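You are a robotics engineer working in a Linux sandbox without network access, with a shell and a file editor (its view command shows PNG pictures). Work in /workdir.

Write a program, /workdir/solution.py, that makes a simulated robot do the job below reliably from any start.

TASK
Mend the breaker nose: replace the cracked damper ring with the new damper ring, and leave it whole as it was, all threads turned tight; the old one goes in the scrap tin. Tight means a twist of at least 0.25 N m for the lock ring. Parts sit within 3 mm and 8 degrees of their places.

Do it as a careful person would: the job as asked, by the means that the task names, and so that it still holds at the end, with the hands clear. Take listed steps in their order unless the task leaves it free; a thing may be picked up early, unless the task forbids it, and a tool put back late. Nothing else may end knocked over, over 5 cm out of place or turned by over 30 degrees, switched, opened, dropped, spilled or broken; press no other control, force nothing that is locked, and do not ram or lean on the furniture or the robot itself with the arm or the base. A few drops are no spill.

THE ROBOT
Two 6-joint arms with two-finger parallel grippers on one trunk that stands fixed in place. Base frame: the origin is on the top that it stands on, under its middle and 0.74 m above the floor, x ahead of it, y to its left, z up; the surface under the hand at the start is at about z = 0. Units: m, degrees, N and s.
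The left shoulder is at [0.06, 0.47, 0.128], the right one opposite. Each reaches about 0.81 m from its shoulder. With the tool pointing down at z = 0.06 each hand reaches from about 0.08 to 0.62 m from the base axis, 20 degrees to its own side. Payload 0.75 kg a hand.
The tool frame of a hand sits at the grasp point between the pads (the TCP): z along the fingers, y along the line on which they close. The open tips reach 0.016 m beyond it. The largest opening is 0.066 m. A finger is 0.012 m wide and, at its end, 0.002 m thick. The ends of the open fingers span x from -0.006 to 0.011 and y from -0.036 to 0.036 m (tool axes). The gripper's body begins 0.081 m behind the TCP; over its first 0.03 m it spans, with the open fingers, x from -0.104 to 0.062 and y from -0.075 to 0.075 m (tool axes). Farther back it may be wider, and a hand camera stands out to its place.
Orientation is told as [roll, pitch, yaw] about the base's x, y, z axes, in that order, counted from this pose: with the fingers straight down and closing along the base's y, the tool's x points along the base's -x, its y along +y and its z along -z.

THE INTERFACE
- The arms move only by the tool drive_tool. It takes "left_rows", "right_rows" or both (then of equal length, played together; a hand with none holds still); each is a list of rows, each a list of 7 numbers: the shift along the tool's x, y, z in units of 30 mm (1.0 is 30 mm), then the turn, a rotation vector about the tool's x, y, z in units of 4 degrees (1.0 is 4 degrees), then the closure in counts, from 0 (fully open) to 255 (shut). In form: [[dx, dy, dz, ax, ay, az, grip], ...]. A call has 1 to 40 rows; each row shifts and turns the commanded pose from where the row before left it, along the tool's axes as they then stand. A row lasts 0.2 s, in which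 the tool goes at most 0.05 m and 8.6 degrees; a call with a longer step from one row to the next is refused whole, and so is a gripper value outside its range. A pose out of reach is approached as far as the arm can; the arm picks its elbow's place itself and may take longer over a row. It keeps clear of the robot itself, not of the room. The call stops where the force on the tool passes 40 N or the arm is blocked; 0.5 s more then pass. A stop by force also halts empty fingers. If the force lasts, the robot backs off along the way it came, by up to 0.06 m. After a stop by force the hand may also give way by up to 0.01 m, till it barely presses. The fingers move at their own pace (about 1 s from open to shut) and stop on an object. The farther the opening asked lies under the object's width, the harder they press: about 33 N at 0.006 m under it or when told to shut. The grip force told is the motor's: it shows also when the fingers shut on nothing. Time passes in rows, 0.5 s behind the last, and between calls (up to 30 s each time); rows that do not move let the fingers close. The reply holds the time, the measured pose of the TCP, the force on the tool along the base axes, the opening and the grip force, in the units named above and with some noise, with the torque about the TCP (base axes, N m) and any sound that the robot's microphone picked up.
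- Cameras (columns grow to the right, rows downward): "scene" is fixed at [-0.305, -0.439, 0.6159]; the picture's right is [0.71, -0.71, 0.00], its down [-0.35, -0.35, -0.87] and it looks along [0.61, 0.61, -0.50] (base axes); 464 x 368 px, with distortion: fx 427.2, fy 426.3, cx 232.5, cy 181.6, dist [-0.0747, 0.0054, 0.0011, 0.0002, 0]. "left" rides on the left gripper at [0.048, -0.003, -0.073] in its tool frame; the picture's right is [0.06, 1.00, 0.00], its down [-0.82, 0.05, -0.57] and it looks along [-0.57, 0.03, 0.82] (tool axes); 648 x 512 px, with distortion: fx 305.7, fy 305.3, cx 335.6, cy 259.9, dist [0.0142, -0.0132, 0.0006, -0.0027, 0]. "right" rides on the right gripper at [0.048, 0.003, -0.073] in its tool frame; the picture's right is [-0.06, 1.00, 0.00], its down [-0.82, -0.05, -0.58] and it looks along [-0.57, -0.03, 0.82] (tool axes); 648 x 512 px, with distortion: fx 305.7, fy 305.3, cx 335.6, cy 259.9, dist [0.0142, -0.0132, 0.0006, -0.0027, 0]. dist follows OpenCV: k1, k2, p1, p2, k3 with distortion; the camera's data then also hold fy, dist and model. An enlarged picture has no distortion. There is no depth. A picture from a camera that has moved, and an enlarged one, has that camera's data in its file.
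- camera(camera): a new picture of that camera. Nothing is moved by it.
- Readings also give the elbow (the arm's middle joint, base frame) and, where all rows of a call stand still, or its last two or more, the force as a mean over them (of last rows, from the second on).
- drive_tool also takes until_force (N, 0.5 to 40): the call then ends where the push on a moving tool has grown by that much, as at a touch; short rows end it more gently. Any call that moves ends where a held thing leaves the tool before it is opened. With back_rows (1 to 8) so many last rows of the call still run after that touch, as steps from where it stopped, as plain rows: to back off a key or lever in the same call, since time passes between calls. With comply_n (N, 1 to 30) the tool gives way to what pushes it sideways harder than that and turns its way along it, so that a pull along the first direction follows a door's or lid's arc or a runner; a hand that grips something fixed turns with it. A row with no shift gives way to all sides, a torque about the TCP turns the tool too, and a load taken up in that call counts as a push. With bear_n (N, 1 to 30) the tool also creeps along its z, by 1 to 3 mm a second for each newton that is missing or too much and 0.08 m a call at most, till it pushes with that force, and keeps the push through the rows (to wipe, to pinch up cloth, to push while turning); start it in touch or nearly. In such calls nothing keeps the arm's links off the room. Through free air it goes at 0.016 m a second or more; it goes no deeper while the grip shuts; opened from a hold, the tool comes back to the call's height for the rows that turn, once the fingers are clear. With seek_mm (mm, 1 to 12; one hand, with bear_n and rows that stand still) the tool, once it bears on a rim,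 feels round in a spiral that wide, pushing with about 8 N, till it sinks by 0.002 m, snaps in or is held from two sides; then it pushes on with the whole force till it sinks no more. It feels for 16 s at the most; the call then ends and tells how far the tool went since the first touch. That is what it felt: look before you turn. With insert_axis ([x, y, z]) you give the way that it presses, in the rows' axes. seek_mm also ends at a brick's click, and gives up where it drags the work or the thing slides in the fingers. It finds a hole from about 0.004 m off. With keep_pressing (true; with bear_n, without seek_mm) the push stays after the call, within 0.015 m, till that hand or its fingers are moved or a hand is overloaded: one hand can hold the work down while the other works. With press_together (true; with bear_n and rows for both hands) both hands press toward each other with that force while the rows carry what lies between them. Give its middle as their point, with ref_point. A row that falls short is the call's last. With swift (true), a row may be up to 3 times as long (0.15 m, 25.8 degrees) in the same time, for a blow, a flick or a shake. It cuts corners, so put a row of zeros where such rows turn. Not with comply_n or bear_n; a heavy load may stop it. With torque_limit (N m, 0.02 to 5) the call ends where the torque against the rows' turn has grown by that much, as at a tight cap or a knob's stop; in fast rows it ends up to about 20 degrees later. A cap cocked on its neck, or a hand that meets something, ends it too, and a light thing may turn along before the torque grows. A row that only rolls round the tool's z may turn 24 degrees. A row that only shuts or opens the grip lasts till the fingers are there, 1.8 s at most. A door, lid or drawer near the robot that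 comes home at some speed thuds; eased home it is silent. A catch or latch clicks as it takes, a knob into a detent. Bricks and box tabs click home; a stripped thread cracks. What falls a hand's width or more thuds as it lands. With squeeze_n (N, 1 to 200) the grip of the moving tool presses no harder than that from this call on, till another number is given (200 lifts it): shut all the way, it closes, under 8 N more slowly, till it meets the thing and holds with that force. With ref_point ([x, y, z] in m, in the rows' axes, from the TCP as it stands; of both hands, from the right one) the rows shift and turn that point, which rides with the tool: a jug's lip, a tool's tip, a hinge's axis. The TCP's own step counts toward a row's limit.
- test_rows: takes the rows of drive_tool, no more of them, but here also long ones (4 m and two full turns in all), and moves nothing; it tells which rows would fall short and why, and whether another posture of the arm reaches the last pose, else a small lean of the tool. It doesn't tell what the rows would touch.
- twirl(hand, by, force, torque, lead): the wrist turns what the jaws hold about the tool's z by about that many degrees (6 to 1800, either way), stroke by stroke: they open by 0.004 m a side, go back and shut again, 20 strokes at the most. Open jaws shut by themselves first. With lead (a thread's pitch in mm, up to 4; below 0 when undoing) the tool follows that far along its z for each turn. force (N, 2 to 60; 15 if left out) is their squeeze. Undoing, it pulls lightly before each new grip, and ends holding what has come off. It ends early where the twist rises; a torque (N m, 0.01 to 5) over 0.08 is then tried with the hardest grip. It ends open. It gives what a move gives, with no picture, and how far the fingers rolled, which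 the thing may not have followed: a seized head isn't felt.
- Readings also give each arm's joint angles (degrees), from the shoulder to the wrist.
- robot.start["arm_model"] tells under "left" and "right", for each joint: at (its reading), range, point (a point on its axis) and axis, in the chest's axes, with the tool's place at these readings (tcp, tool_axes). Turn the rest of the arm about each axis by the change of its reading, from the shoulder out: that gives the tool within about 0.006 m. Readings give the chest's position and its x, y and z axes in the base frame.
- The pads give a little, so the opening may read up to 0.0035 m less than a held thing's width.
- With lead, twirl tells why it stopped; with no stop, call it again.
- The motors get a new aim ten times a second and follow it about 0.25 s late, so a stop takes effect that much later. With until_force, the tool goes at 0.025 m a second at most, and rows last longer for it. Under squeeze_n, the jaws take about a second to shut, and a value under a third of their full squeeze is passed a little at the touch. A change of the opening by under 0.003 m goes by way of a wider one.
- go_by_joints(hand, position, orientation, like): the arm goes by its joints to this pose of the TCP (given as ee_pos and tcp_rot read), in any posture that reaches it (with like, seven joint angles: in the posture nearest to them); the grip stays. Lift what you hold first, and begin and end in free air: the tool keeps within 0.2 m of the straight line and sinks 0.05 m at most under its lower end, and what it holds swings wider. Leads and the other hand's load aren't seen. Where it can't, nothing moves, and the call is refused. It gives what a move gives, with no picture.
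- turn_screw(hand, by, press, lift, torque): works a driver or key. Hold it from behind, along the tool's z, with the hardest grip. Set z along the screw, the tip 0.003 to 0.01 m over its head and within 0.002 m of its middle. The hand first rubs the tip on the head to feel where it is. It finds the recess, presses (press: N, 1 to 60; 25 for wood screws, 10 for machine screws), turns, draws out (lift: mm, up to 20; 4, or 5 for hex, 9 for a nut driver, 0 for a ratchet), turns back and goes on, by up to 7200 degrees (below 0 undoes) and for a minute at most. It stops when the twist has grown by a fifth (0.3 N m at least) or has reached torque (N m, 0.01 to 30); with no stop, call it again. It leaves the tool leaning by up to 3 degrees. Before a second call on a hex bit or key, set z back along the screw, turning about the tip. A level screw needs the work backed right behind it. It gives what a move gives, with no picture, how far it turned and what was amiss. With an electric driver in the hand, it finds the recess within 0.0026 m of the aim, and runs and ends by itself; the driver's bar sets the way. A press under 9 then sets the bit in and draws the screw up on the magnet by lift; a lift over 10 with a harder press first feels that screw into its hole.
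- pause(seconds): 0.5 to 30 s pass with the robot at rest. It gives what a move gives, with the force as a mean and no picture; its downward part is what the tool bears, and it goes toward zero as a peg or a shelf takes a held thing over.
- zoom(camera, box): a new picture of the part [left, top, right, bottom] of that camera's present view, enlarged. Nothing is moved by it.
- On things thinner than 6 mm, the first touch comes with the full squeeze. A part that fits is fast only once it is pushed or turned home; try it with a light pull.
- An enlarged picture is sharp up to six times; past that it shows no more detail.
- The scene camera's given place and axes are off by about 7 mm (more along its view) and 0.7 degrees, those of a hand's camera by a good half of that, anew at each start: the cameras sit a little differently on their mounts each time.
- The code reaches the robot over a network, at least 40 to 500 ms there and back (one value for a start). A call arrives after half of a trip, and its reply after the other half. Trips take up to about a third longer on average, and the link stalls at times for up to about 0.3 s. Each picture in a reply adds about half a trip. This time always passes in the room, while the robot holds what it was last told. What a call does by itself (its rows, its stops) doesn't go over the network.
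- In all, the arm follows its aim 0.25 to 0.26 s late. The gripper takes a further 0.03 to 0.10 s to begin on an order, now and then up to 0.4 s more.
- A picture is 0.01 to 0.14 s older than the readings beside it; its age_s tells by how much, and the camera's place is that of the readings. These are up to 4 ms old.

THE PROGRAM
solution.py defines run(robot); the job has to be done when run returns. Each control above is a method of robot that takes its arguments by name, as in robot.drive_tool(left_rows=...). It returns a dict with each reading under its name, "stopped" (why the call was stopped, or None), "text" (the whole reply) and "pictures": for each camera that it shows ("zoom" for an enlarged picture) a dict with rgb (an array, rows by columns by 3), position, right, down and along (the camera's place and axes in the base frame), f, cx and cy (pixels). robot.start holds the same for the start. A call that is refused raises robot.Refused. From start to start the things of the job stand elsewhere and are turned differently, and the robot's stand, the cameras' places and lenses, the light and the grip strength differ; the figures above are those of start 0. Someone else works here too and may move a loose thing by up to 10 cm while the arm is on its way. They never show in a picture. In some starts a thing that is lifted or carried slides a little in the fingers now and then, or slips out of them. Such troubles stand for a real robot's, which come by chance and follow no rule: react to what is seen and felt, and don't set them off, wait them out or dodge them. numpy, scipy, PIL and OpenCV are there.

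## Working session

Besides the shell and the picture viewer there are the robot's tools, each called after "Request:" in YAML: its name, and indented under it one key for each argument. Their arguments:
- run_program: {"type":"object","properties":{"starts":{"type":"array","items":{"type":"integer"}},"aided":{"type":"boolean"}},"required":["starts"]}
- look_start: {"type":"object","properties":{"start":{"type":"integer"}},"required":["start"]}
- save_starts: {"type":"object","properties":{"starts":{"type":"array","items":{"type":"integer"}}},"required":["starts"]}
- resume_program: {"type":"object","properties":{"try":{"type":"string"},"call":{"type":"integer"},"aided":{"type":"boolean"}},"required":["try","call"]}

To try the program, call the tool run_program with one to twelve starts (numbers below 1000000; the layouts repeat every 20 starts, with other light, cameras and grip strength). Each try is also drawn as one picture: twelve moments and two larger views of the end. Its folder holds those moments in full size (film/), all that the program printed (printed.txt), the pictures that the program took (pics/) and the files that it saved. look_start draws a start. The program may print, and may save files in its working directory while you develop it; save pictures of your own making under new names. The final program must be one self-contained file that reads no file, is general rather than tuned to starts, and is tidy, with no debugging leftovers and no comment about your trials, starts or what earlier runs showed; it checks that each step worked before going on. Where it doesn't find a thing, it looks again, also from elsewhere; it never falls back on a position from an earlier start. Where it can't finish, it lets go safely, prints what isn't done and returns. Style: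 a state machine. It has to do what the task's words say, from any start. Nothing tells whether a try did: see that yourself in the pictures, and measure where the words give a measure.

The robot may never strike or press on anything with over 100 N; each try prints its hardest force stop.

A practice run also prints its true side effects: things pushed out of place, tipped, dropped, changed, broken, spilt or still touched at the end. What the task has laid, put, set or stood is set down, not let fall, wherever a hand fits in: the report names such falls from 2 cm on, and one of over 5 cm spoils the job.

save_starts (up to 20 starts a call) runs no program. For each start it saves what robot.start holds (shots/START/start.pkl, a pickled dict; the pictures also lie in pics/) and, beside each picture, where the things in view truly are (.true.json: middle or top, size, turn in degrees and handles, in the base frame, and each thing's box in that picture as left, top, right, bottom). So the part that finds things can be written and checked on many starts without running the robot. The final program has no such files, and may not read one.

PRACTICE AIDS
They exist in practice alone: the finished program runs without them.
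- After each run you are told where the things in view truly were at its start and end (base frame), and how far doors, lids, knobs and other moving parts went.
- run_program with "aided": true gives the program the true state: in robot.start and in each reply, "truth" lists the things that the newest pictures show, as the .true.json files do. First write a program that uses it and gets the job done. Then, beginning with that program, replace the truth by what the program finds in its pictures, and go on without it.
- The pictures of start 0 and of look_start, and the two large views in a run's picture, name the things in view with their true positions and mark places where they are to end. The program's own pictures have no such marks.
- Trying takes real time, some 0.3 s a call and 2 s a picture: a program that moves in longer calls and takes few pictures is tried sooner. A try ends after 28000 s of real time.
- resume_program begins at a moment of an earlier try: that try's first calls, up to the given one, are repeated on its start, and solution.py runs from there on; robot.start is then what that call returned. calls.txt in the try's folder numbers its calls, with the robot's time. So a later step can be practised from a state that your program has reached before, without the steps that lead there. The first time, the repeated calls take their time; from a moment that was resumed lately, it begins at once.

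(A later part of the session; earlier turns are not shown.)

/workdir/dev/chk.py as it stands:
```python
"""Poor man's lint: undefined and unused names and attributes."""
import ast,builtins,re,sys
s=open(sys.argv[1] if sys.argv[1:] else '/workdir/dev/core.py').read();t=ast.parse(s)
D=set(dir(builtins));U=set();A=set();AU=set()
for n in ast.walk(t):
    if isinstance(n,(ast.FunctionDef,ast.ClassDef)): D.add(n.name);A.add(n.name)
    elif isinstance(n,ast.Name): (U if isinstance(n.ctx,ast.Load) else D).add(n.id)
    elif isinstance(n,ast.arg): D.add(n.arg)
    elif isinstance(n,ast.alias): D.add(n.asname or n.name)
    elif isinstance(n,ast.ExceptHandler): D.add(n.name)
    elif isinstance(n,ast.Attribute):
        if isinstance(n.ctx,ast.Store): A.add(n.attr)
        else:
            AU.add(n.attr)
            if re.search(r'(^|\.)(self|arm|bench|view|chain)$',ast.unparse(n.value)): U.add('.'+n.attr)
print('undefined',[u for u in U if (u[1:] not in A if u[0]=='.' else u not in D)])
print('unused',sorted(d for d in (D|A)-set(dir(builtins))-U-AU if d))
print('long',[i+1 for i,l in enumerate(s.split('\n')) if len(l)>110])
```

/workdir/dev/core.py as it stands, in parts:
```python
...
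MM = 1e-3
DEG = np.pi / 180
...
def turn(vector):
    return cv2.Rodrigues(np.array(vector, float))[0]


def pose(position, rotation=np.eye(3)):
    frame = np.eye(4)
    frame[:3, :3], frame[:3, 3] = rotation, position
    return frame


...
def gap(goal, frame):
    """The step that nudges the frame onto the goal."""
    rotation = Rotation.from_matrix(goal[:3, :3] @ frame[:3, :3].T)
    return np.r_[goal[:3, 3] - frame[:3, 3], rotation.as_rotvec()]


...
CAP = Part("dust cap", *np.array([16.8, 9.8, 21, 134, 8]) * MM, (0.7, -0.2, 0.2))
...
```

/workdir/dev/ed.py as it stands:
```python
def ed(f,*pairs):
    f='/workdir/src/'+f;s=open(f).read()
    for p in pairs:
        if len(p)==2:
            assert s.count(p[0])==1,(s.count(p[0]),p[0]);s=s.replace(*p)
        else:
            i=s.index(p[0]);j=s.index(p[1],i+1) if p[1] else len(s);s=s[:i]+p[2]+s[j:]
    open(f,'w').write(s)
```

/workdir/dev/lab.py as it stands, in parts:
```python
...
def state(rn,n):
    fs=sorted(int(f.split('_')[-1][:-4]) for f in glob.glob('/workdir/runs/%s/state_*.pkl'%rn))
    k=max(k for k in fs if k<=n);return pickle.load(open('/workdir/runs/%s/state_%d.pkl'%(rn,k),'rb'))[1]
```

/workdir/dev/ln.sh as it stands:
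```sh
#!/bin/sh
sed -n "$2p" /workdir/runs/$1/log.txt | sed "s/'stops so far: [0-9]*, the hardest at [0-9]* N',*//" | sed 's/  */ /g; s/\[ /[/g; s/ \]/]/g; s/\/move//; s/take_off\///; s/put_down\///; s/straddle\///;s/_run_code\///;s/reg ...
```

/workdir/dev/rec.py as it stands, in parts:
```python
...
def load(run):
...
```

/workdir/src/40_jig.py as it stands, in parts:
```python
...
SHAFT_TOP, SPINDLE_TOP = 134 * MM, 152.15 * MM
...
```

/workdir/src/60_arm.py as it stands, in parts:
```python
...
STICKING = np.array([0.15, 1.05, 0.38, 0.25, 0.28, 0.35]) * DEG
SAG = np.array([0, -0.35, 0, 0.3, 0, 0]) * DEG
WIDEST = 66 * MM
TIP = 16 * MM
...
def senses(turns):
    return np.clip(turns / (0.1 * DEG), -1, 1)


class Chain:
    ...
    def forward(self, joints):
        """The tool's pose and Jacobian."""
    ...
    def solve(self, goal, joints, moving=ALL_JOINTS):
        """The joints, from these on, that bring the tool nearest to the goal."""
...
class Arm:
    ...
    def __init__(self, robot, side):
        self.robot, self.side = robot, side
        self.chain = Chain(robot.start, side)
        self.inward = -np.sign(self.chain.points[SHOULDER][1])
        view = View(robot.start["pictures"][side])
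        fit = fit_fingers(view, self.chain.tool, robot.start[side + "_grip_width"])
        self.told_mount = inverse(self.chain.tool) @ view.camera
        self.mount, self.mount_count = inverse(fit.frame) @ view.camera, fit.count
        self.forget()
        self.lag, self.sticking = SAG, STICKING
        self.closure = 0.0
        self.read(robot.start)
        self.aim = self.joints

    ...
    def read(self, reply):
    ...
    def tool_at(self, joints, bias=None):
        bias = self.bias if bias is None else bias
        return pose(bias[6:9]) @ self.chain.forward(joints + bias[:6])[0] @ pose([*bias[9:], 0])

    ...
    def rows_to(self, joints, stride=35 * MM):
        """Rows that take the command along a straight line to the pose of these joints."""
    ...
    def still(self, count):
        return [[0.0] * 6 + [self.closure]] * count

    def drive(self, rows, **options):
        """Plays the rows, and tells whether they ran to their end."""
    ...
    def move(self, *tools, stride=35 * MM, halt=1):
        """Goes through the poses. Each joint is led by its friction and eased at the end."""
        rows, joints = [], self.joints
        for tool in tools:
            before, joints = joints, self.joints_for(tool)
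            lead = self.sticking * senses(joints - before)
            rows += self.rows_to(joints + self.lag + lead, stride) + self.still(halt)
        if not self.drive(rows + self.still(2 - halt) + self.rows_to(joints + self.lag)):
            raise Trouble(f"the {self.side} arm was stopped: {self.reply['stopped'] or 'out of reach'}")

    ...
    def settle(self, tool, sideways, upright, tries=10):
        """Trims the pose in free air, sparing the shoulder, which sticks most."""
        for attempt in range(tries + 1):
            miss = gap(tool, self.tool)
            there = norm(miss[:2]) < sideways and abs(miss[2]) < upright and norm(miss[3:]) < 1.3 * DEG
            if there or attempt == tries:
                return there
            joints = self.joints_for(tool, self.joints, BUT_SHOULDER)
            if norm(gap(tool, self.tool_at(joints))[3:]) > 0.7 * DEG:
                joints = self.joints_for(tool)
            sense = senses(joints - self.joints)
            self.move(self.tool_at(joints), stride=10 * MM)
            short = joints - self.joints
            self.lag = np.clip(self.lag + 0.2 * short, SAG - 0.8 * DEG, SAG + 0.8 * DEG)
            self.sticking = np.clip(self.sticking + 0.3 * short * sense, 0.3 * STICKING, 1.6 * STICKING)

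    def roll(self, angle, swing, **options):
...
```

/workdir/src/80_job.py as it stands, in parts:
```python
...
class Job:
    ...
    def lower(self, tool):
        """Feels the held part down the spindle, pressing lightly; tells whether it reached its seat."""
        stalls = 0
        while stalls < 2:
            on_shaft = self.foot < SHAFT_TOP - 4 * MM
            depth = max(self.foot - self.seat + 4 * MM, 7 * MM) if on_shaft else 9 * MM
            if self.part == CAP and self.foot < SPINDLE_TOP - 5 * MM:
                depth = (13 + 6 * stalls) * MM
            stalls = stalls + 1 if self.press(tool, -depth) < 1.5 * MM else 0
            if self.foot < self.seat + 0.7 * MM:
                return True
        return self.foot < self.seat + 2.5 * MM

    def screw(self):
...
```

```bash
cd /workdir && dev/ln.sh 019_start70 505,580; ls runs/019_start70 | grep -v state_; cat dev/rec.py; cat dev/t23.py
```

```text
 T lock [0 2 165.] tilt 3 yaw 25.0
283 r slide_on/settle 4 [1.5 3.6 170.] [0.3 0.4] j6 1 w 36.8 g 33 [-4 -7 -1.] 0.06 foot [0.6 1.8 168.] 
 T lock [0 3 167.] tilt 3 yaw 25.0
284 r slide_on/settle 4 [0.8 3.1 170.4] [-0 0.3] j6 0 w 36.8 g 34 [-7 -11 -5.] 0.0 foot [-0.2 1.2 168.3] 
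285 r press/glide 6 [2.3 4.2 170.] [0.6 0.9] j6 0 w 36.8 g 33 [-14 -28 -12.] 0.05 foot [1.4 2.4 168.] 
286 r press/glide 6 [1.6 4.9 168.8] [0.3 0.8] j6 0 w 36.8 g 33 [-15 -28 -12.] 0.04 foot [0.7 3.1 166.8] 
287 r draw_off/glide 5 [1.3 4.7 175.9] [1.6 2.9] j6 1 w 36.8 g 33 [3 5 -0.] 0.0 foot [0.4 3 173.8] 
 T lock [0 3 174.] tilt 1 yaw 25.0
288 look
 part lock 0.83 100 tool [2 -0 18.1] [-2.8 0.2] world [0.1 3.8 173.6] True
 jig 0.98 138 [0.6 0.1 0.1]
289 r slide_on/settle 6 [2.9 3.7 158.1] [-0.2 -0.3] j6 1 w 36.8 g 33 [14 23 8.] 0.04 foot [1.9 2 156.] 
 T lock [2 3 155.] tilt 4 yaw 25.0
290 r slide_on/settle 4 [2.4 3.2 165.6] [-0 0.] j6 0 w 36.8 g 33 [-12 -21 -11.] 0.04 foot [1.5 1.4 163.5] 
 T lock [1 2 163.] tilt 4 yaw 25.0
291 r slide_on/settle 4 [3.6 3.1 171.5] [0.2 0.] j6 0 w 36.8 g 33 [-3 -7 -2.] 0.0 foot [2.6 1.3 169.4] 
 T lock [2 2 169.] tilt 4 yaw 25.0
292 r slide_on/settle 4 [2.8 3.7 160.9] [0 -0.1] j6 1 w 36.8 g 33 [-0 -3 -5.] 0.06 foot [1.9 1.9 158.8] 
 T lock [1 3 158.] tilt 4 yaw 25.0
293 r slide_on/settle 4 [1.7 2.5 169.6] [0 0.1] j6 0 w 36.8 g 33 [-14 -25 -12.] 0.01 foot [0.7 0.7 167.5] 
 T lock [0 1 167.] tilt 4 yaw 25.0
294 r slide_on/settle 4 [1.9 2.5 173.1] [0.1 0.4] j6 1 w 36.8 g 32 [-15 -28 -12.] -0.01 foot [1 0.7 171.] 
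 T lock [1 1 170.] tilt 3 yaw 25.0
295 r press/glide 6 [2.4 2 168.2] [0.2 0.3] j6 0 w 36.8 g 33 [-9 -17 -8.] 0.0 foot [1.5 0.3 166.1] 
 T lock [1 1 165.] tilt 3 yaw 25.0
296 r press/glide 6 [2.9 4.5 163.7] [0.3 0.7] j6 1 w 36.8 g 33 [4 9 6.] -0.05 foot [2 2.8 161.6] 
 T lock [2 3 161.] tilt 3 yaw 25.0
297 r press/glide 6 [2.7 3.3 156.4] [0.2 0.3] j6 1 w 36.8 g 33 [-7 -14 -8.] -0.01 foot [1.8 1.5 154.3] 
 T lock [1 2 153.] tilt 3 yaw 25.0
298 r press/glide 6 [2.7 3.7 152.1] [0.2 0.6] j6 1 w 36.8 g 33 [-13 -23 -11.] -0.01 foot [1.8 2 150.] 
 T lock [1 3 149.] tilt 3 yaw 25.0
299 r press/glide 6 [2.4 2.7 145.6] [0.1 0.3] j6 0 w 36.8 g 33 [-10 -18 -10.] -0.02 foot [1.5 0.9 143.5] 
 T lock [1 2 143.] tilt 3 yaw 25.0
300 r press/glide 6 [2 2.9 137.5] [0 0.4] j6 0 w 36.8 g 33 [-4 -7 -6.] 0.01 foot [1 1.2 135.4] 
 T lock [1 2 135.] tilt 3 yaw 25.0
301 r press/glide 6 [2.6 3.1 135.1] [0.5 0.9] j6 0 w 36.8 g 33 [-11 -20 -8.] 0.01 foot [1.7 1.4 133.] 
 T lock [1 2 132.] tilt 3 yaw 25.0
302 r press/glide 6 [2.3 2.8 131.3] [0.1 0.4] j6 0 w 36.7 g 33 [-1 -3 -1.] 0.03 foot [1.4 1.1 129.2] 
 T lock [1 1 126.] tilt 11 yaw 26.0
303 r press/glide 5 [2.4 2.9 131.2] [0.2 0.6] j6 0 w 36.7 g 33 [-7 -13 -4.] 0.04 foot [1.5 1.1 129.1] 
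304 r press/glide 5 [2.4 2.7 130.6] [0.3 0.4] j6 0 w 36.7 g 34 [-6 -10 -1.] 0.01 foot [1.4 0.9 128.5] 
 T lock [1 1 124.] tilt 13 yaw 26.0
305 r slide_on/let_go/grip 2 [2.4 2.9 130.8] [0.3 0.5] j6 0 w 52.8 g 0 [-8 -18 -6.] 0.05 foot [1.5 1.1 128.6] 
 T lock [0 0 125.] tilt 0 yaw 28.0
SLIDE_ON: the lock ring stops short of its seat and is gripped anew
!! lock SLIDE_ON: the lock ring stops short of its seat and is gripped anew
== 305 RECOVER lock t 606 real 783
306 r recover/let_go/grip 2 [2.4 3 131.] [0.3 0.5] j6 0 w 52.8 g 0 [-9 -16 -6.] 0.05 
307 r recover/glide 8 [2.2 4.6 174.5] [0.1 0.4] j6 0 w 52.8 g 0 [-9 -17 -10.] 0.07 
308 look
 jig 0.99 198 [0.1 0.1 -0.]
 spindle lock 125.2
== 308 TAKE_OFF lock t 610 real 787
309 look
 jig 0.99 199 [-0 0 -0.]
310 r settle 4 [2.5 2.9 179.] [0.1 -0.] j6 0 w 52.8 g 0 [7 13 7.] -0.05 
311 r glide 9 [0.6 2.6 139.] [0.2 0.7] j6 1 w 52.8 g 0 [-12 -22 -8.] 0.03 
312 r settle 4 [1.2 2.9 138.5] [0.4 0.7] j6 0 w 52.8 g 0 [-5 -9 -1.] -0.01 
313 r settle 4 [1.2 2.6 136.9] [0.3 0.6] j6 0 w 52.8 g 0 [2 2 1.] 0.01 
314 r settle 4 [1.2 3 131.2] [0.3 0.6] j6 0 w 52.8 g 0 [-9 -16 -8.] 0.04 
315 r settle 4 [0.3 1.4 133.5] [0.1 0.2] j6 1 w 52.8 g 0 [-2 -6 -2.] -0.01 
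316 r settle 4 [0.7 1.4 132.1] [0.1 0.2] j6 1 w 52.8 g 0 [-9 -20 -9.] 0.0 
317 r settle 4 [-0.3 3.1 133.1] [-0.1 0.6] j6 0 w 52.8 g 0 [-10 -20 -8.] -0.02 
318 r settle 4 [0.9 2.7 134.1] [0.2 0.6] j6 1 w 52.8 g 0 [-8 -15 -6.] -0.02 
319 r settle 4 [0.8 2.6 133.] [0.2 0.5] j6 1 w 52.8 g 0 [-12 -22 -9.] 0.0 
320 r settle 4 [1.4 3.2 137.] [0.4 0.8] j6 1 w 52.8 g 0 [-14 -24 -9.] -0.04 
321 r settle 4 [2.3 3.9 137.] [0.7 0.9] j6 1 w 52.8 g 0 [2 2 3.] -0.03 
322 r settle 4 [1.1 2.7 135.7] [0.2 0.6] j6 0 w 52.8 g 0 [-12 -22 -9.] -0.03 
323 r settle 4 [1.1 2.8 136.] [0.3 0.6] j6 0 w 52.8 g 0 [-13 -23 -9.] -0.02 
324 r settle 4 [1.1 2.5 134.7] [0.2 0.5] j6 0 w 52.8 g 0 [-12 -22 -9.] -0.01 
325 r settle 4 [1.6 3 133.6] [0.3 0.6] j6 1 w 52.8 g 0 [0 -0 -0.] 0.0 
TAKE_OFF: the fingers did not settle round the lock ring
!! lock TAKE_OFF: the fingers did not settle round the lock ring
== 325 RECOVER lock t 635 real 809
326 r recover/let_go/grip 2 [1.6 2.9 133.7] [0.3 0.6] j6 0 w 52.8 g 0 [0 0 -1.] 0.0 
327 r recover/glide 8 [2.4 5.1 166.5] [0 -0.2] j6 1 w 52.8 g 0 [17 30 8.] 0.03 
calls.txt
film
film.png
log.pkl
log.txt
pics
printed.txt
solution.py
views.pkl
"""Development only: records every call and reply."""
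import pickle, time, numpy as np
class Rec:
    def __init__(s, robot):
        s._r=robot; s.start=robot.start; s.Refused=robot.Refused; s.n=0
        s._f=open('log.pkl','wb'); s._put('start',{},robot.start,0)
    def _put(s,name,kw,r,dt):
        d=dict(r); d['pictures']={c:{k:v for k,v in p.items() if k!='rgb'} for c,p in r.get('pictures',{}).items()}
        pickle.dump((s.n,name,kw,d,dt),s._f); s._f.flush(); s.last=r
    def __getattr__(s,name):
        f=getattr(s._r,name)
        def g(**kw):
            t=time.time(); s.n+=1
            try: r=f(**kw)
            except s.Refused as e:
                s._put(name,kw,{'refused':str(e),'text':'REFUSED '+str(e)},time.time()-t); raise
            s._put(name,kw,r,time.time()-t); return r
        return g
def load(run):
    import glob,os
    if not os.path.isdir(str(run)): run=glob.glob(f'/workdir/runs/{int(run):03d}_*')[0]
    out=[]
    with open(run+'/log.pkl','rb') as f:
        while True:
            try: out.append(pickle.load(f))
            except EOFError: break
    fs=sorted((f for f in glob.glob(run+'/pics/*.png') if not os.path.basename(f).startswith('000_')),key=lambda f:int(os.path.basename(f).split('_')[0]))
    es=[p for e in out[1:] for p in e[3]['pictures'].values()]
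    for p,f in zip(es,fs[len(fs)-len(es):] if len(fs)>len(es)+1 else fs): p['file']=f
    for c,p in out[0][3]['pictures'].items(): p['file']=f'{run}/pics/000_{c}.png'
    return run,out
def pic(run,entry,cam=None):
    import cv2
    n,name,kw,r,dt=entry
    cam=cam or list(r['pictures'])[0]
    p=dict(r['pictures'][cam]); p['rgb']=cv2.imread(p['file'])[:,:,::-1].copy(); return p
from lab import *
from multiprocessing import Pool
cv2.setNumThreads(1)
def upgrade(b):
    b.known=b.wood|around(b.mast,.06)|(outside_box(TABLE,b.jig,PLATE_HALF)<.015)|(outside_box(TABLE,b.tin,TIN_HALF)<.015)
    u=depth_in(~b.known);b.from_tall=depth_in(u<.032)-np.maximum(u,.032)
def job(a):
    s,part=a
    j=state('019_start%d'%s,296 if part==CAP else 203);b=j.bench;upgrade(b);j.part=part
    if part in b.loose:
        for a in j.arms: t=time.time();g=b.best_grasp(a,part,b.loose[part],ANY_LEAN);print(s,a.side,g.lean/DEG,g.room/MM,g.tool is not None and a.joints_for(g.tool)/DEG,time.time()-t)
    im=np.zeros((*b.wood.shape,3),'u1');im[b.wood]=(90,160,200);im[b.from_tall<=0]=(120,0,0);im=cv2.resize(im,None,fx=2,fy=2)
    def px(p): return tuple(int(2*x) for x in ((p-TABLE[0,0])/CELL)[1::-1])
    for p,q in b.loose.items(): cv2.circle(im,px(q),20,(255,255,255),1)
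    D=depth_in(b.wood)
    for x in np.arange(-.03,.42,.024):
        for y in np.arange(-.26,.26,.024):
            p=np.array([x,y,0])
            if at_cells(D,p)<part.radius+3*MM or any(norm(q-p)<part.radius+o.radius+5*MM for o,q in b.loose.items() if o!=part): continue
            gs=[]
            for a in sorted(j.arms,key=lambda a:a.distance(p)):
                gs.append(b.best_grasp(a,part,p,ANY_LEAN))
                if gs[-1].room>0: break
            g=gs[-1];cv2.circle(im,px(p),6,(0,0,255) if g.room<=0 else (0,160,0) if g.lean==0 else (255,255,0) if abs(g.lean)<.3 else (255,0,255),-1)
    return im[::-1,::-1].copy()
if __name__=='__main__':
    cv2.imwrite('../v/a.png',mont(Pool(2).map(job,[(72,COLLAR),(77,CAP),(64,SLEEVE),(70,COLLAR)]),2,800))
```

```bash
cd /workdir/dev && cat lab.py | head -50; cat > t24.py <<'E'
from lab import *
import rec,sys
np.set_printoptions(precision=2,suppress=True,linewidth=200)
def trace(run,n0,n1):
    j=state(run,n0);r,L=rec.load('/workdir/runs/'+run);a=j.arm;aim=a.aim;prev=a.joints
    print('lag',a.lag/DEG,'st',a.sticking/DEG)
    for n,name,kw,R,dt in L:
        if not n0<n<=n1 or name!='drive_tool': continue
        T=a.chain.forward(aim)[0];A=[aim]
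        for row in kw[a.side+'_rows']:
            T=T@pose(np.array(row[:3])*.03,turn(np.array(row[3:6])*4*DEG));A.append(a.chain.solve(T,A[-1]))
        aim=A[-1];a.read(R)
        print(n,len(A)-1,'moved',(a.joints-prev)/DEG,'peak-q',(A[-2]-a.joints)/DEG,'end-q',(aim-a.joints)/DEG);prev=a.joints
    print(a.joints/DEG)
if __name__=='__main__': trace(sys.argv[1],int(sys.argv[2]),int(sys.argv[3]))
E
ls ../runs/019_start70 | grep state_ | tr '\n' ' '; python3 t24.py 019_start70 308 325
```

```text
import sys,glob,time,pickle; sys.path.insert(0,'/workdir/dev')
from core import *; from rec import *; from mont import mont; from draw import overlay
np.set_printoptions(precision=1,suppress=True,linewidth=200)
DR=list(np.array([(23,66,80),(22,80,89),(27.2,89,121),(20,121,133),(18,133,155)])*MM)
class Lab:
    def __init__(s,r):
        s.run,s.L=load(r);st=s.L[0][3]
        for c in st['pictures']: st['pictures'][c]=pic(s.run,s.L[0],c)
        s.start=st;s.arms={k:Arm(s,k) for k in('left','right')}
        for k,a in s.arms.items():
            v=View(st['pictures'][k]);f=fit_fingers(v,a.tool,a.opening);a.mount=inverse(f.frame)@v.camera
        s.T={t['name']:t for e in s.L[::-1] for t in e[3].get('truth',[]) if 'centre' in t}
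        s.nose=np.array(s.T['dust cap']['centre'])*[1,1,0]
    def camera(s,camera): return {'pictures':{camera:pic(s.run,s.L[s.k])}}
    def look(s,k):
        s.k=k;a=s.arms[list(s.L[k][3]['pictures'])[0]];a.read(s.L[k-1][3]);return a,a.look()
def S12():
    for r,T,C in pickle.load(open('/workdir/dev/S12.pkl','rb')):
        run,L=load(r);V={}
        for k,(c,m) in C.items(): v=V[k]=View(pic(run,L[k]));v.camera=c;v.covered=m
        yield r[-3:],T,level(np.array(T['dust cap']['centre'])*[1,1,0]),V
PARTS=[CAP,LOCK,SLEEVE,COLLAR,OLD,NEW]
def S8():
    for rn in('/workdir/runs/008_start8','/workdir/runs/008_start2'):
        l=Lab(rn);fs=sorted(glob.glob(rn+'/state_*.pkl'),key=lambda f:int(f.split('_')[-1][:-4]));k0=0
        for f in fs:
            n,d,ar,side=pickle.load(open(f,'rb'));l.arms[side].bias=ar[side]['bias']
            for e in l.L[k0+1:n+1]:
                if e[1]=='camera' and e[2]['camera']==side:
                    a,v=l.look(e[0]);yield rn[-1]+':%d'%e[0],{t['name']:t for t in e[3]['truth'] if 'centre' in t},level(l.nose),v,a
            k0=n
def loose():
    for r,T,jig,v,a in S8(): yield r,T,jig,v
    for r,T,jig,V in S12():
        for k,v in V.items(): yield r+':%d'%k,T,jig,v
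def views(rn,sel=None):
    """(n, view, tool, opening, jig, held, part, stack, truth) for each look of a harness run."""
    run,L=load('/workdir/runs/'+rn);byn={e[0]:e for e in L};T={}
    off=0
    f=open(run+'/views.pkl','rb');last=0
    while True:
        try: n,cam,tool,op,jig,held,part,stack=pickle.load(f)
        except EOFError: return
        for k in range(last,n+1):
            if k in byn: T.update({t['name']:t for t in byn[k][3].get('truth') or [] if 'centre' in t})
        last=n
        if sel is not None and n not in sel: continue
        v=View(pic(run,byn[n]));v.camera=cam;cover_fingers(v,tool,op)
        if held is not None: v.cover(drum(part.radius+MM,0,part.height),tool@held)
        yield n,v,tool,op,jig,held,part,stack,dict(T)
state_0.pkl state_103.pkl state_112.pkl state_122.pkl state_131.pkl state_140.pkl state_151.pkl state_154.pkl state_163.pkl state_173.pkl state_176.pkl state_188.pkl state_206.pkl state_208.pkl state_218.pkl state_233.pkl state_234.pkl state_242.pkl state_255.pkl state_256.pkl state_265.pkl state_305.pkl state_308.pkl state_32.pkl state_325.pkl state_327.pkl state_344.pkl state_356.pkl state_373.pkl state_375.pkl state_39.pkl state_391.pkl state_393.pkl state_409.pkl state_411.pkl state_427.pkl state_444.pkl state_446.pkl state_472.pkl state_474.pkl state_486.pkl state_49.pkl state_499.pkl state_501.pkl state_60.pkl state_66.pkl state_72.pkl state_79.pkl state_85.pkl state_94.pkl lag [-0.09 -1.15  0.8   0.22 -0.8   0.64] st [0.24 1.57 0.61 0.37 0.45 0.13]
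310 4 moved [-0.09  1.18 -3.09 -0.27  2.29 -0.01] peak-q [-0.16 -2.33  3.81 -0.04 -1.56  1.03] end-q [-0.05 -2.33  3.86  0.33 -2.01  0.9 ]
311 9 moved [  0.07  -7.6   22.15   0.25 -15.23   0.4 ] peak-q [-0.08 -2.47  2.33  0.16 -1.42  0.64] end-q [-0.1  -0.9   1.79  0.11 -1.34  0.55]
312 4 moved [ 0.    0.    0.08 -0.09 -0.21 -0.19] peak-q [-0.15 -1.15  3.07 -0.13 -1.93  0.54] end-q [-0.11 -1.15  2.53  0.2  -1.84  0.74]
313 4 moved [-0.02  0.    0.3   0.   -0.18 -0.  ] peak-q [-0.14 -1.15  2.84  0.03 -2.06  0.85] end-q [-0.09 -1.15  2.23  0.19 -1.66  0.75]
314 4 moved [ 0.02  0.    1.11  0.01 -1.04 -0.01] peak-q [-0.13 -1.15  1.73  0.   -1.07  0.87] end-q [-0.11 -1.15  1.12  0.17 -0.62  0.77]
315 4 moved [ 0.04  0.   -0.44 -0.11  0.87  0.27] peak-q [-0.21 -1.15  2.17  0.06 -1.06  0.64] end-q [-0.15 -1.15  1.56  0.27 -1.45  0.52]
316 4 moved [-0.04  0.    0.27  0.   -0.28 -0.02] peak-q [-0.27 -1.15  1.9   0.45 -1.4   0.33] end-q [-0.13 -1.15  1.29  0.27 -1.21  0.5 ]
317 4 moved [ 0.02  0.   -0.21  0.41 -0.09 -0.34] peak-q [-0.21 -1.15  2.11  0.05 -1.43  0.58] end-q [-0.16 -1.15  1.5  -0.12 -1.12  0.81]
318 4 moved [-0.02  0.   -0.18 -0.31  0.08  0.16] peak-q [-0.26 -1.15  2.28 -0.2  -1.61  0.86] end-q [-0.15 -1.15  1.67  0.11 -1.2   0.68]
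319 4 moved [ 0.    0.    0.21  0.   -0.14  0.02] peak-q [-0.23 -1.15  2.07 -0.07 -1.51  0.67] end-q [-0.16 -1.15  1.47  0.1  -1.06  0.66]
320 4 moved [-0.01  0.   -0.78 -0.01  0.44 -0.05] peak-q [-0.23 -1.15  2.85 -0.08 -1.95  0.68] end-q [-0.15 -1.15  2.24  0.1  -1.5   0.71]
321 4 moved [ 0.03  0.    0.02 -0.2  -0.28  0.04] peak-q [-0.23 -1.15  2.84  0.13 -1.67  0.73] end-q [-0.19 -1.15  2.23  0.29 -1.22  0.67]
322 4 moved [-0.04  0.1   0.06  0.21  0.37 -0.05] peak-q [-0.28 -1.25  2.77  0.43 -2.04  0.71] end-q [-0.16 -1.25  2.16  0.12 -1.59  0.72]
323 4 moved [ 0.01  0.   -0.08 -0.    0.04 -0.  ] peak-q [-0.19 -1.15  2.67 -0.04 -1.92  0.8 ] end-q [-0.16 -1.15  2.06  0.11 -1.47  0.73]
324 4 moved [-0.02  0.    0.27  0.   -0.15 -0.  ] peak-q [-0.19 -1.15  2.4  -0.06 -1.77  0.82] end-q [-0.15 -1.15  1.79  0.09 -1.32  0.74]
325 4 moved [-0.01  0.    0.2  -0.   -0.35  0.02] peak-q [-0.14 -1.15  2.2  -0.08 -1.42  0.82] end-q [-0.14 -1.15  1.6   0.08 -0.97  0.73]
[61.19 40.8  43.59 -4.14 93.71  0.5 ]
```

```bash
cd /workdir/dev && cat > t24.py <<'E'
from lab import *
import rec,sys
np.set_printoptions(precision=2,suppress=True,linewidth=200)
def trace(run,n0,n1,show=True):
    j=state(run,n0);r,L=rec.load('/workdir/runs/'+run);a=j.arm;aim=a.aim;prev=a.joints;out=[]
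    for n,name,kw,R,dt in L:
        if not n0<n<=n1 or name!='drive_tool' or a.side+'_rows' not in kw: continue
        T=a.chain.forward(aim)[0];A=[aim]
        for row in kw[a.side+'_rows']:
            T=T@pose(np.array(row[:3])*.03,turn(np.array(row[3:6])*4*DEG));A.append(a.chain.solve(T,A[-1]))
        aim=A[-1];a.read(R)
        if R['stopped'] or 'as far as' in R['text']: aim=a.joints
        J=a.chain.forward(a.joints)[1];tau=J.T@np.r_[R[a.side+'_force'],R[a.side+'_wrist_torque']]
        if show: print(n,len(A)-1,'moved',(a.joints-prev)/DEG,'end-q',(aim-a.joints)/DEG,'tau',tau)
        out.append((n,(a.joints-prev)/DEG,(aim-a.joints)/DEG,tau,a.joints/DEG,gap(a.chain.forward(aim)[0],a.chain.forward(a.joints)[0]),bool(R['stopped'])));prev=a.joints
    return out
if __name__=='__main__': trace(sys.argv[1],int(sys.argv[2]),int(sys.argv[3]))
E
python3 t24.py 019_start70 308 325; python3 t24.py 019_start70 32 50; python3 -c "import matplotlib; print(matplotlib.__version__)"
```

```text
310 4 moved [-0.09  1.18 -3.09 -0.27  2.29 -0.01] end-q [-0.05 -2.33  3.86  0.33 -2.01  0.9 ] tau [ 0.23 -2.5  -2.97 -0.04 -2.64  0.03]
311 9 moved [  0.07  -7.6   22.15   0.25 -15.23   0.4 ] end-q [-0.1  -0.9   1.79  0.11 -1.34  0.55] tau [-0.25  3.62  6.44  0.05  4.9  -0.02]
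312 4 moved [ 0.    0.    0.08 -0.09 -0.21 -0.19] end-q [-0.11 -1.15  2.53  0.2  -1.84  0.74] tau [-0.37  0.18  1.95 -0.18  2.1   0.  ]
313 4 moved [-0.02  0.    0.3   0.   -0.18 -0.  ] end-q [-0.09 -1.15  2.23  0.19 -1.66  0.75] tau [-0.26 -0.28 -0.42 -0.17 -0.16 -0.03]
314 4 moved [ 0.02  0.    1.11  0.01 -1.04 -0.01] end-q [-0.11 -1.15  1.12  0.17 -0.62  0.77] tau [-0.35  3.92  5.43  0.01  3.42 -0.02]
315 4 moved [ 0.04  0.   -0.44 -0.11  0.87  0.27] end-q [-0.15 -1.15  1.56  0.27 -1.45  0.52] tau [-0.37  1.38  1.95  0.01  1.41 -0.  ]
316 4 moved [-0.04  0.    0.27  0.   -0.28 -0.02] end-q [-0.13 -1.15  1.29  0.27 -1.21  0.5 ] tau [-1.    4.25  6.17 -0.18  4.06  0.02]
317 4 moved [ 0.02  0.   -0.21  0.41 -0.09 -0.34] end-q [-0.16 -1.15  1.5  -0.12 -1.12  0.81] tau [-0.72  4.01  6.28  0.    4.43  0.03]
318 4 moved [-0.02  0.   -0.18 -0.31  0.08  0.16] end-q [-0.15 -1.15  1.67  0.11 -1.2   0.68] tau [-0.36  2.88  4.55  0.02  3.12  0.04]
319 4 moved [ 0.    0.    0.21  0.   -0.14  0.02] end-q [-0.16 -1.15  1.47  0.1  -1.06  0.66] tau [-0.19  3.84  6.45  0.11  4.6   0.03]
320 4 moved [-0.01  0.   -0.78 -0.01  0.44 -0.05] end-q [-0.15 -1.15  2.24  0.1  -1.5   0.71] tau [-0.42  3.75  6.95  0.04  5.31  0.06]
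321 4 moved [ 0.03  0.    0.02 -0.2  -0.28  0.04] end-q [-0.19 -1.15  2.23  0.29 -1.22  0.67] tau [-0.14 -1.5  -1.3  -0.17 -0.45  0.01]
322 4 moved [-0.04  0.1   0.06  0.21  0.37 -0.05] end-q [-0.16 -1.25  2.16  0.12 -1.59  0.72] tau [-0.23  4.15  6.64  0.06  4.69  0.05]
323 4 moved [ 0.01  0.   -0.08 -0.    0.04 -0.  ] end-q [-0.16 -1.15  2.06  0.11 -1.47  0.73] tau [-0.44  3.81  6.66 -0.01  4.91  0.05]
324 4 moved [-0.02  0.    0.27  0.   -0.15 -0.  ] end-q [-0.15 -1.15  1.79  0.09 -1.32  0.74] tau [-0.57  4.04  6.56 -0.03  4.67  0.03]
325 4 moved [-0.01  0.    0.2  -0.   -0.35  0.02] end-q [-0.14 -1.15  1.6   0.08 -0.97  0.73] tau [-0.2  -0.01 -0.13 -0.19 -0.28  0.02]
33 11 moved [ 11.52  47.83 -51.19  -0.47   3.31 -19.84] end-q [-0.07  0.61 -1.76  0.3   0.53  0.15] tau [-0.86  3.95  5.32 -0.09  4.33  0.01]
35 7 moved [-0.05 -2.   11.25  0.04 -8.82  0.07] end-q [ 0.   -1.15  0.08  0.18 -0.04  0.04] tau [ 0.34 -3.32 -6.57 -0.04 -5.36 -0.04]
36 4 moved [ 0.04  0.1  -1.19 -0.01  1.12  0.06] end-q [-0.03 -0.45  0.2   0.19 -0.27 -0.02] tau [-0.51  4.24  5.99  0.07  4.17 -0.05]
37 2 moved [-0.12  0.   -0.12 -0.2   0.06 -0.06] end-q [ 0.09 -0.45  0.32  0.39 -0.33  0.04] tau [-0.75  2.22  5.24 -0.19  4.59 -0.01]
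38 7 moved [ 0.05  0.5  -3.34 -0.04  2.41  0.07] end-q [ 0.03 -0.75  0.39  0.41 -0.32 -0.03] tau [-0.38 -2.64 -3.72 -0.22 -2.73 -0.07]
39 9 moved [ 0.06 -1.7  -1.87  0.13  0.52 -0.06] end-q [-0.16 -1.41  1.37  0.28 -0.59 -0.01] tau [-0.03 -2.68 -5.42 -0.06 -4.95  0.02]
40 14 moved [   5.53  -27.9    45.08   -0.08  -14.73 -150.07] end-q [-0.08 -0.   -0.45  0.31  0.22  0.13] tau [-0.23 -0.65 -2.5  -0.14 -1.34 -0.01]
42 7 moved [ -0.09   6.    17.1   -0.09 -23.02   0.28] end-q [ 0.12 -0.65  0.21  0.39  0.12 -0.02] tau [-0.46 -0.23 -1.59 -0.15 -0.85  0.04]
44 8 moved [ 0.14  3.1   3.14 -0.11 -6.13  0.2 ] end-q [-0.02 -0.35  0.02  0.49 -0.1  -0.22] tau [-0.04 -0.36 -2.13 -0.11 -1.08 -0.03]
45 5 moved [ 0.    0.6   0.11  0.34 -0.84 -0.44] end-q [-0.02 -0.25  0.35  0.15 -0.39  0.23] tau [ 0.17 -0.75 -0.51 -0.03  0.24 -0.06]
46 5 moved [-0.    0.    0.02 -0.25 -0.22  0.25] end-q [-0.02  0.24  0.61  0.39 -0.96 -0.02] tau [ 0.38 -3.5  -1.39  0.05  0.73  0.02]
47 2 moved [-0.01  0.    0.1  -0.04 -0.8  -0.06] end-q [-0.01  0.24  0.51  0.43 -0.16  0.04] tau [ 0.12 -1.74 -1.54 -0.06 -0.1   0.  ]
48 8 moved [-0.07 -4.2  -2.92  0.12  8.2  -0.22] end-q [ 0.06 -0.15 -0.22  0.32 -0.12  0.25] tau [0.09 2.1  4.09 0.18 1.65 0.01]
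50 26 moved [ -5.56  23.8  -65.13   0.14  40.81 300.1 ] end-q [-0.1   0.21  0.    0.3  -0.19 -0.08] tau [-0.5   2.45  4.44  0.03  4.08 -0.01]Traceback (most recent call last):
  File "<string>", line 1, in <module>
    import matplotlib; print(matplotlib.__version__)
    ^^^^^^^^^^^^^^^^^
ModuleNotFoundError: No module named 'matplotlib'
```

```bash
cd /workdir/dev && cat > t25.py <<'E'
from t24 import *
for run in sys.argv[1:]:
    n0=sorted(int(f.split('_')[-1][:-4]) for f in glob.glob('../runs/'+run+'/state_*'))[1]
    o=trace(run,n0,600,False);print(run,'stops',[x[0] for x in o if x[6]])
    for k in range(0,len(o),25):
        s=o[k:k+25];print(s[0][0],'end-q',np.mean([x[2] for x in s],0),'sd',np.std([x[2] for x in s],0),'cart',np.mean([x[5] for x in s],0)/([MM]*3+[DEG]*3),'elbow %.0f'%np.mean([x[4][2] for x in s]))
E
python3 t25.py 019_start70 019_start69; grep -c "as far" ../runs/019_start70/log.txt
```

```text
019_start70 stops [463]
33 end-q [-0.03 -0.53  0.35  0.31 -0.24  0.06] sd [0.07 0.5  0.59 0.13 0.32 0.16] cart [-0.96 -0.21  3.03  0.5   0.07 -0.1 ] elbow 57
64 end-q [-0.01 -0.83  0.77  0.25 -0.53  0.29] sd [0.11 0.44 0.48 0.08 0.35 0.26] cart [-0.95 -0.35  3.61  0.64 -0.08 -0.27] elbow 57
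95 end-q [-0.05 -0.86  0.7   0.35 -0.51  0.43] sd [0.11 0.57 0.64 0.11 0.34 0.16] cart [-0.96 -0.1   4.39  0.76  0.02 -0.46] elbow 55
127 end-q [-0.01 -0.62  0.43  0.21 -0.35  0.51] sd [0.12 0.75 1.11 0.35 0.59 0.29] cart [-1.19  0.18  3.57  0.5  -0.07 -0.54] elbow 69
182 end-q [-0.08 -1.26  1.25  0.32 -0.73  0.46] sd [0.05 1.15 2.02 0.18 1.07 0.18] cart [-0.69 -0.38  5.44  0.79  0.   -0.52] elbow 47
209 end-q [-0.1  -0.81  0.39  0.34 -0.26  0.39] sd [0.1  0.64 0.76 0.13 0.43 0.15] cart [-0.28  0.36  5.12  0.76  0.04 -0.52] elbow 62
240 end-q [-0.03 -1.07  0.9   0.2  -0.58  0.6 ] sd [0.11 0.7  1.22 0.14 0.72 0.16] cart [-0.39 -0.11  5.23  0.78 -0.2  -0.59] elbow 57
270 end-q [-0.08 -1.47  2.04  0.18 -1.29  0.63] sd [0.05 0.63 0.94 0.1  0.53 0.12] cart [-0.47 -1.31  3.47  0.74 -0.21 -0.58] elbow 34
297 end-q [-0.12 -1.12  1.73  0.14 -1.23  0.69] sd [0.03 0.38 0.63 0.1  0.38 0.1 ] cart [ 0.08 -1.24  1.65  0.66 -0.19 -0.7 ] elbow 41
324 end-q [-0.09 -1.22  1.6   0.15 -1.12  0.68] sd [0.07 0.45 0.55 0.14 0.37 0.2 ] cart [-0.31 -1.33  3.17  0.76 -0.24 -0.68] elbow 44
351 end-q [-0.11 -1.21  1.61  0.2  -1.15  0.58] sd [0.04 0.34 0.43 0.12 0.29 0.21] cart [-0.27 -1.29  2.95  0.79 -0.2  -0.6 ] elbow 45
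378 end-q [-0.12 -1.16  1.54  0.21 -1.04  0.43] sd [0.05 0.42 0.68 0.11 0.42 0.1 ] cart [-0.3  -1.48  2.8   0.69 -0.14 -0.47] elbow 45
404 end-q [-0.13 -1.18  1.56  0.23 -1.12  0.41] sd [0.07 0.41 0.62 0.12 0.38 0.15] cart [-0.18 -1.31  2.99  0.78 -0.16 -0.45] elbow 45
431 end-q [-0.18 -1.48  2.33  0.25 -1.43  0.26] sd [0.04 0.61 1.44 0.09 0.75 0.1 ] cart [-0.12 -2.03  1.98  0.64 -0.08 -0.32] elbow 41
457 end-q [-0.02 -0.41  0.22  0.19 -0.19  1.28] sd [0.13 0.55 0.66 0.12 0.41 1.01] cart [-0.2   0.47  2.48  0.52 -0.01 -1.32] elbow 63
485 end-q [ 0.09 -0.48  0.7   0.06 -0.44  0.99] sd [0.33 0.83 1.09 0.26 0.59 0.3 ] cart [-0.87  0.26  0.99  0.24 -0.07 -0.88] elbow 45
019_start69 stops [275]
31 end-q [-0.02 -0.26 -0.04  0.46 -0.14 -0.09] sd [0.08 0.3  0.28 0.16 0.21 0.25] cart [-1.18  0.84  2.46  0.55  0.28 -0.02] elbow 74
63 end-q [-0.05 -0.45  0.15  0.33 -0.19  0.3 ] sd [0.07 0.2  0.35 0.13 0.24 0.28] cart [-0.72  0.23  3.08  0.57  0.11 -0.38] elbow 72
94 end-q [-0.12 -0.49 -0.07  0.51 -0.07  0.28] sd [0.12 0.44 0.44 0.2  0.35 0.12] cart [-0.59  0.57  4.64  0.7   0.3  -0.54] elbow 77
127 end-q [-0.01 -0.34 -0.17  0.53  0.15  0.24] sd [0.17 0.52 0.38 0.25 0.31 0.23] cart [-1.59  0.36  3.47  0.44  0.35 -0.46] elbow 102
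215 end-q [-0.06 -0.48 -0.05  0.35 -0.06  0.37] sd [0.09 0.31 0.47 0.12 0.27 0.17] cart [-0.56  0.36  4.27  0.67  0.07 -0.47] elbow 71
244 end-q [-0.14 -0.22 -0.09  0.42 -0.14  0.35] sd [0.08 0.34 0.29 0.08 0.29 0.28] cart [ 0.02  0.8   2.42  0.56  0.24 -0.52] elbow 66
274 end-q [ 0.03 -0.14 -0.22  0.16  0.1   1.26] sd [0.11 0.2  0.33 0.19 0.27 0.85] cart [-0.56  0.68  2.27  0.26  0.11 -1.28] elbow 75
303 end-q [ 0.15  0.18 -0.06 -0.12  0.13  1.03] sd [0.4  0.52 0.22 0.47 0.38 0.36] cart [-0.7   0.31 -1.32 -0.38  0.1  -0.95] elbow 67
0
```

```bash
cd /workdir/dev && grep -n "SPINDLE_TOP\b.*=\|SHAFT_TOP.*=" ../src/40_jig.py && cat > e1.py <<'E'
from ed import ed
ed('60_arm.py',
('''WIDEST = 66''','''MOST_LAG = np.array([5 * MM] * 2 + [8 * MM] + [1.5 * DEG] * 3)
WIDEST = 66'''),
('self.lag, self.sticking = SAG, STICKING','self.lag, self.sticking = np.zeros(6), STICKING'),
('''            lead = self.sticking * senses(joints - before)
            rows += self.rows_to(joints + self.lag + lead, stride) + self.still(halt)
        if not self.drive(rows + self.still(2 - halt) + self.rows_to(joints + self.lag)):''',
'''            command = joints + SAG + np.linalg.solve(self.chain.forward(joints)[1], self.lag)
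            rows += self.rows_to(command + self.sticking * senses(joints - before), stride) + self.still(halt)
        if not self.drive(rows + self.still(2 - halt) + self.rows_to(command)):'''),
('''            short = joints - self.joints
            self.lag = np.clip(self.lag + 0.2 * short, SAG - 0.8 * DEG, SAG + 0.8 * DEG)
            self.sticking = np.clip(self.sticking + 0.3 * short * sense, 0.3 * STICKING, 1.6 * STICKING)
''','''            short = (joints - self.joints) * sense
            self.sticking = np.clip(self.sticking + 0.3 * short, 0.3 * STICKING, 1.6 * STICKING)
            self.lag = np.clip(self.lag + 0.2 * gap(self.tool_at(joints), self.tool), -MOST_LAG, MOST_LAG)
'''))
ed('80_job.py',
('''            on_shaft = self.foot < SHAFT_TOP - 4 * MM
            depth = max(self.foot - self.seat + 4 * MM, 7 * MM) if on_shaft else 9 * MM
            if self.part == CAP and self.foot < SPINDLE_TOP - 5 * MM:
                depth = (13 + 6 * stalls) * MM
''','''            if self.part == CAP and self.foot < SPINDLE_TOP - 5 * MM:
                depth = (13 + 6 * stalls) * MM
            elif self.foot < SHAFT_TOP - 4 * MM:
                depth = max(self.foot - self.seat + 4 * MM, 7 * MM)
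            else:
                depth = max(self.foot - SPINDLE_TOP + 2 * MM, 9 * MM)
'''))
E
python3 e1.py && cd .. && python3 dev/build.py dev/j.py && python3 dev/chk.py
```

```text
3:SHAFT_TOP, SPINDLE_TOP = 134 * MM, 152.15 * MM
undefined []
unused ['_', '__init__', 'choose', 'give_up', 'inspect', 'pick_up', 'put_down', 'recover', 'screw', 'search', 'survey', 'take_off', 'unscrew', 'withdraw']
long [515, 667, 989]
```

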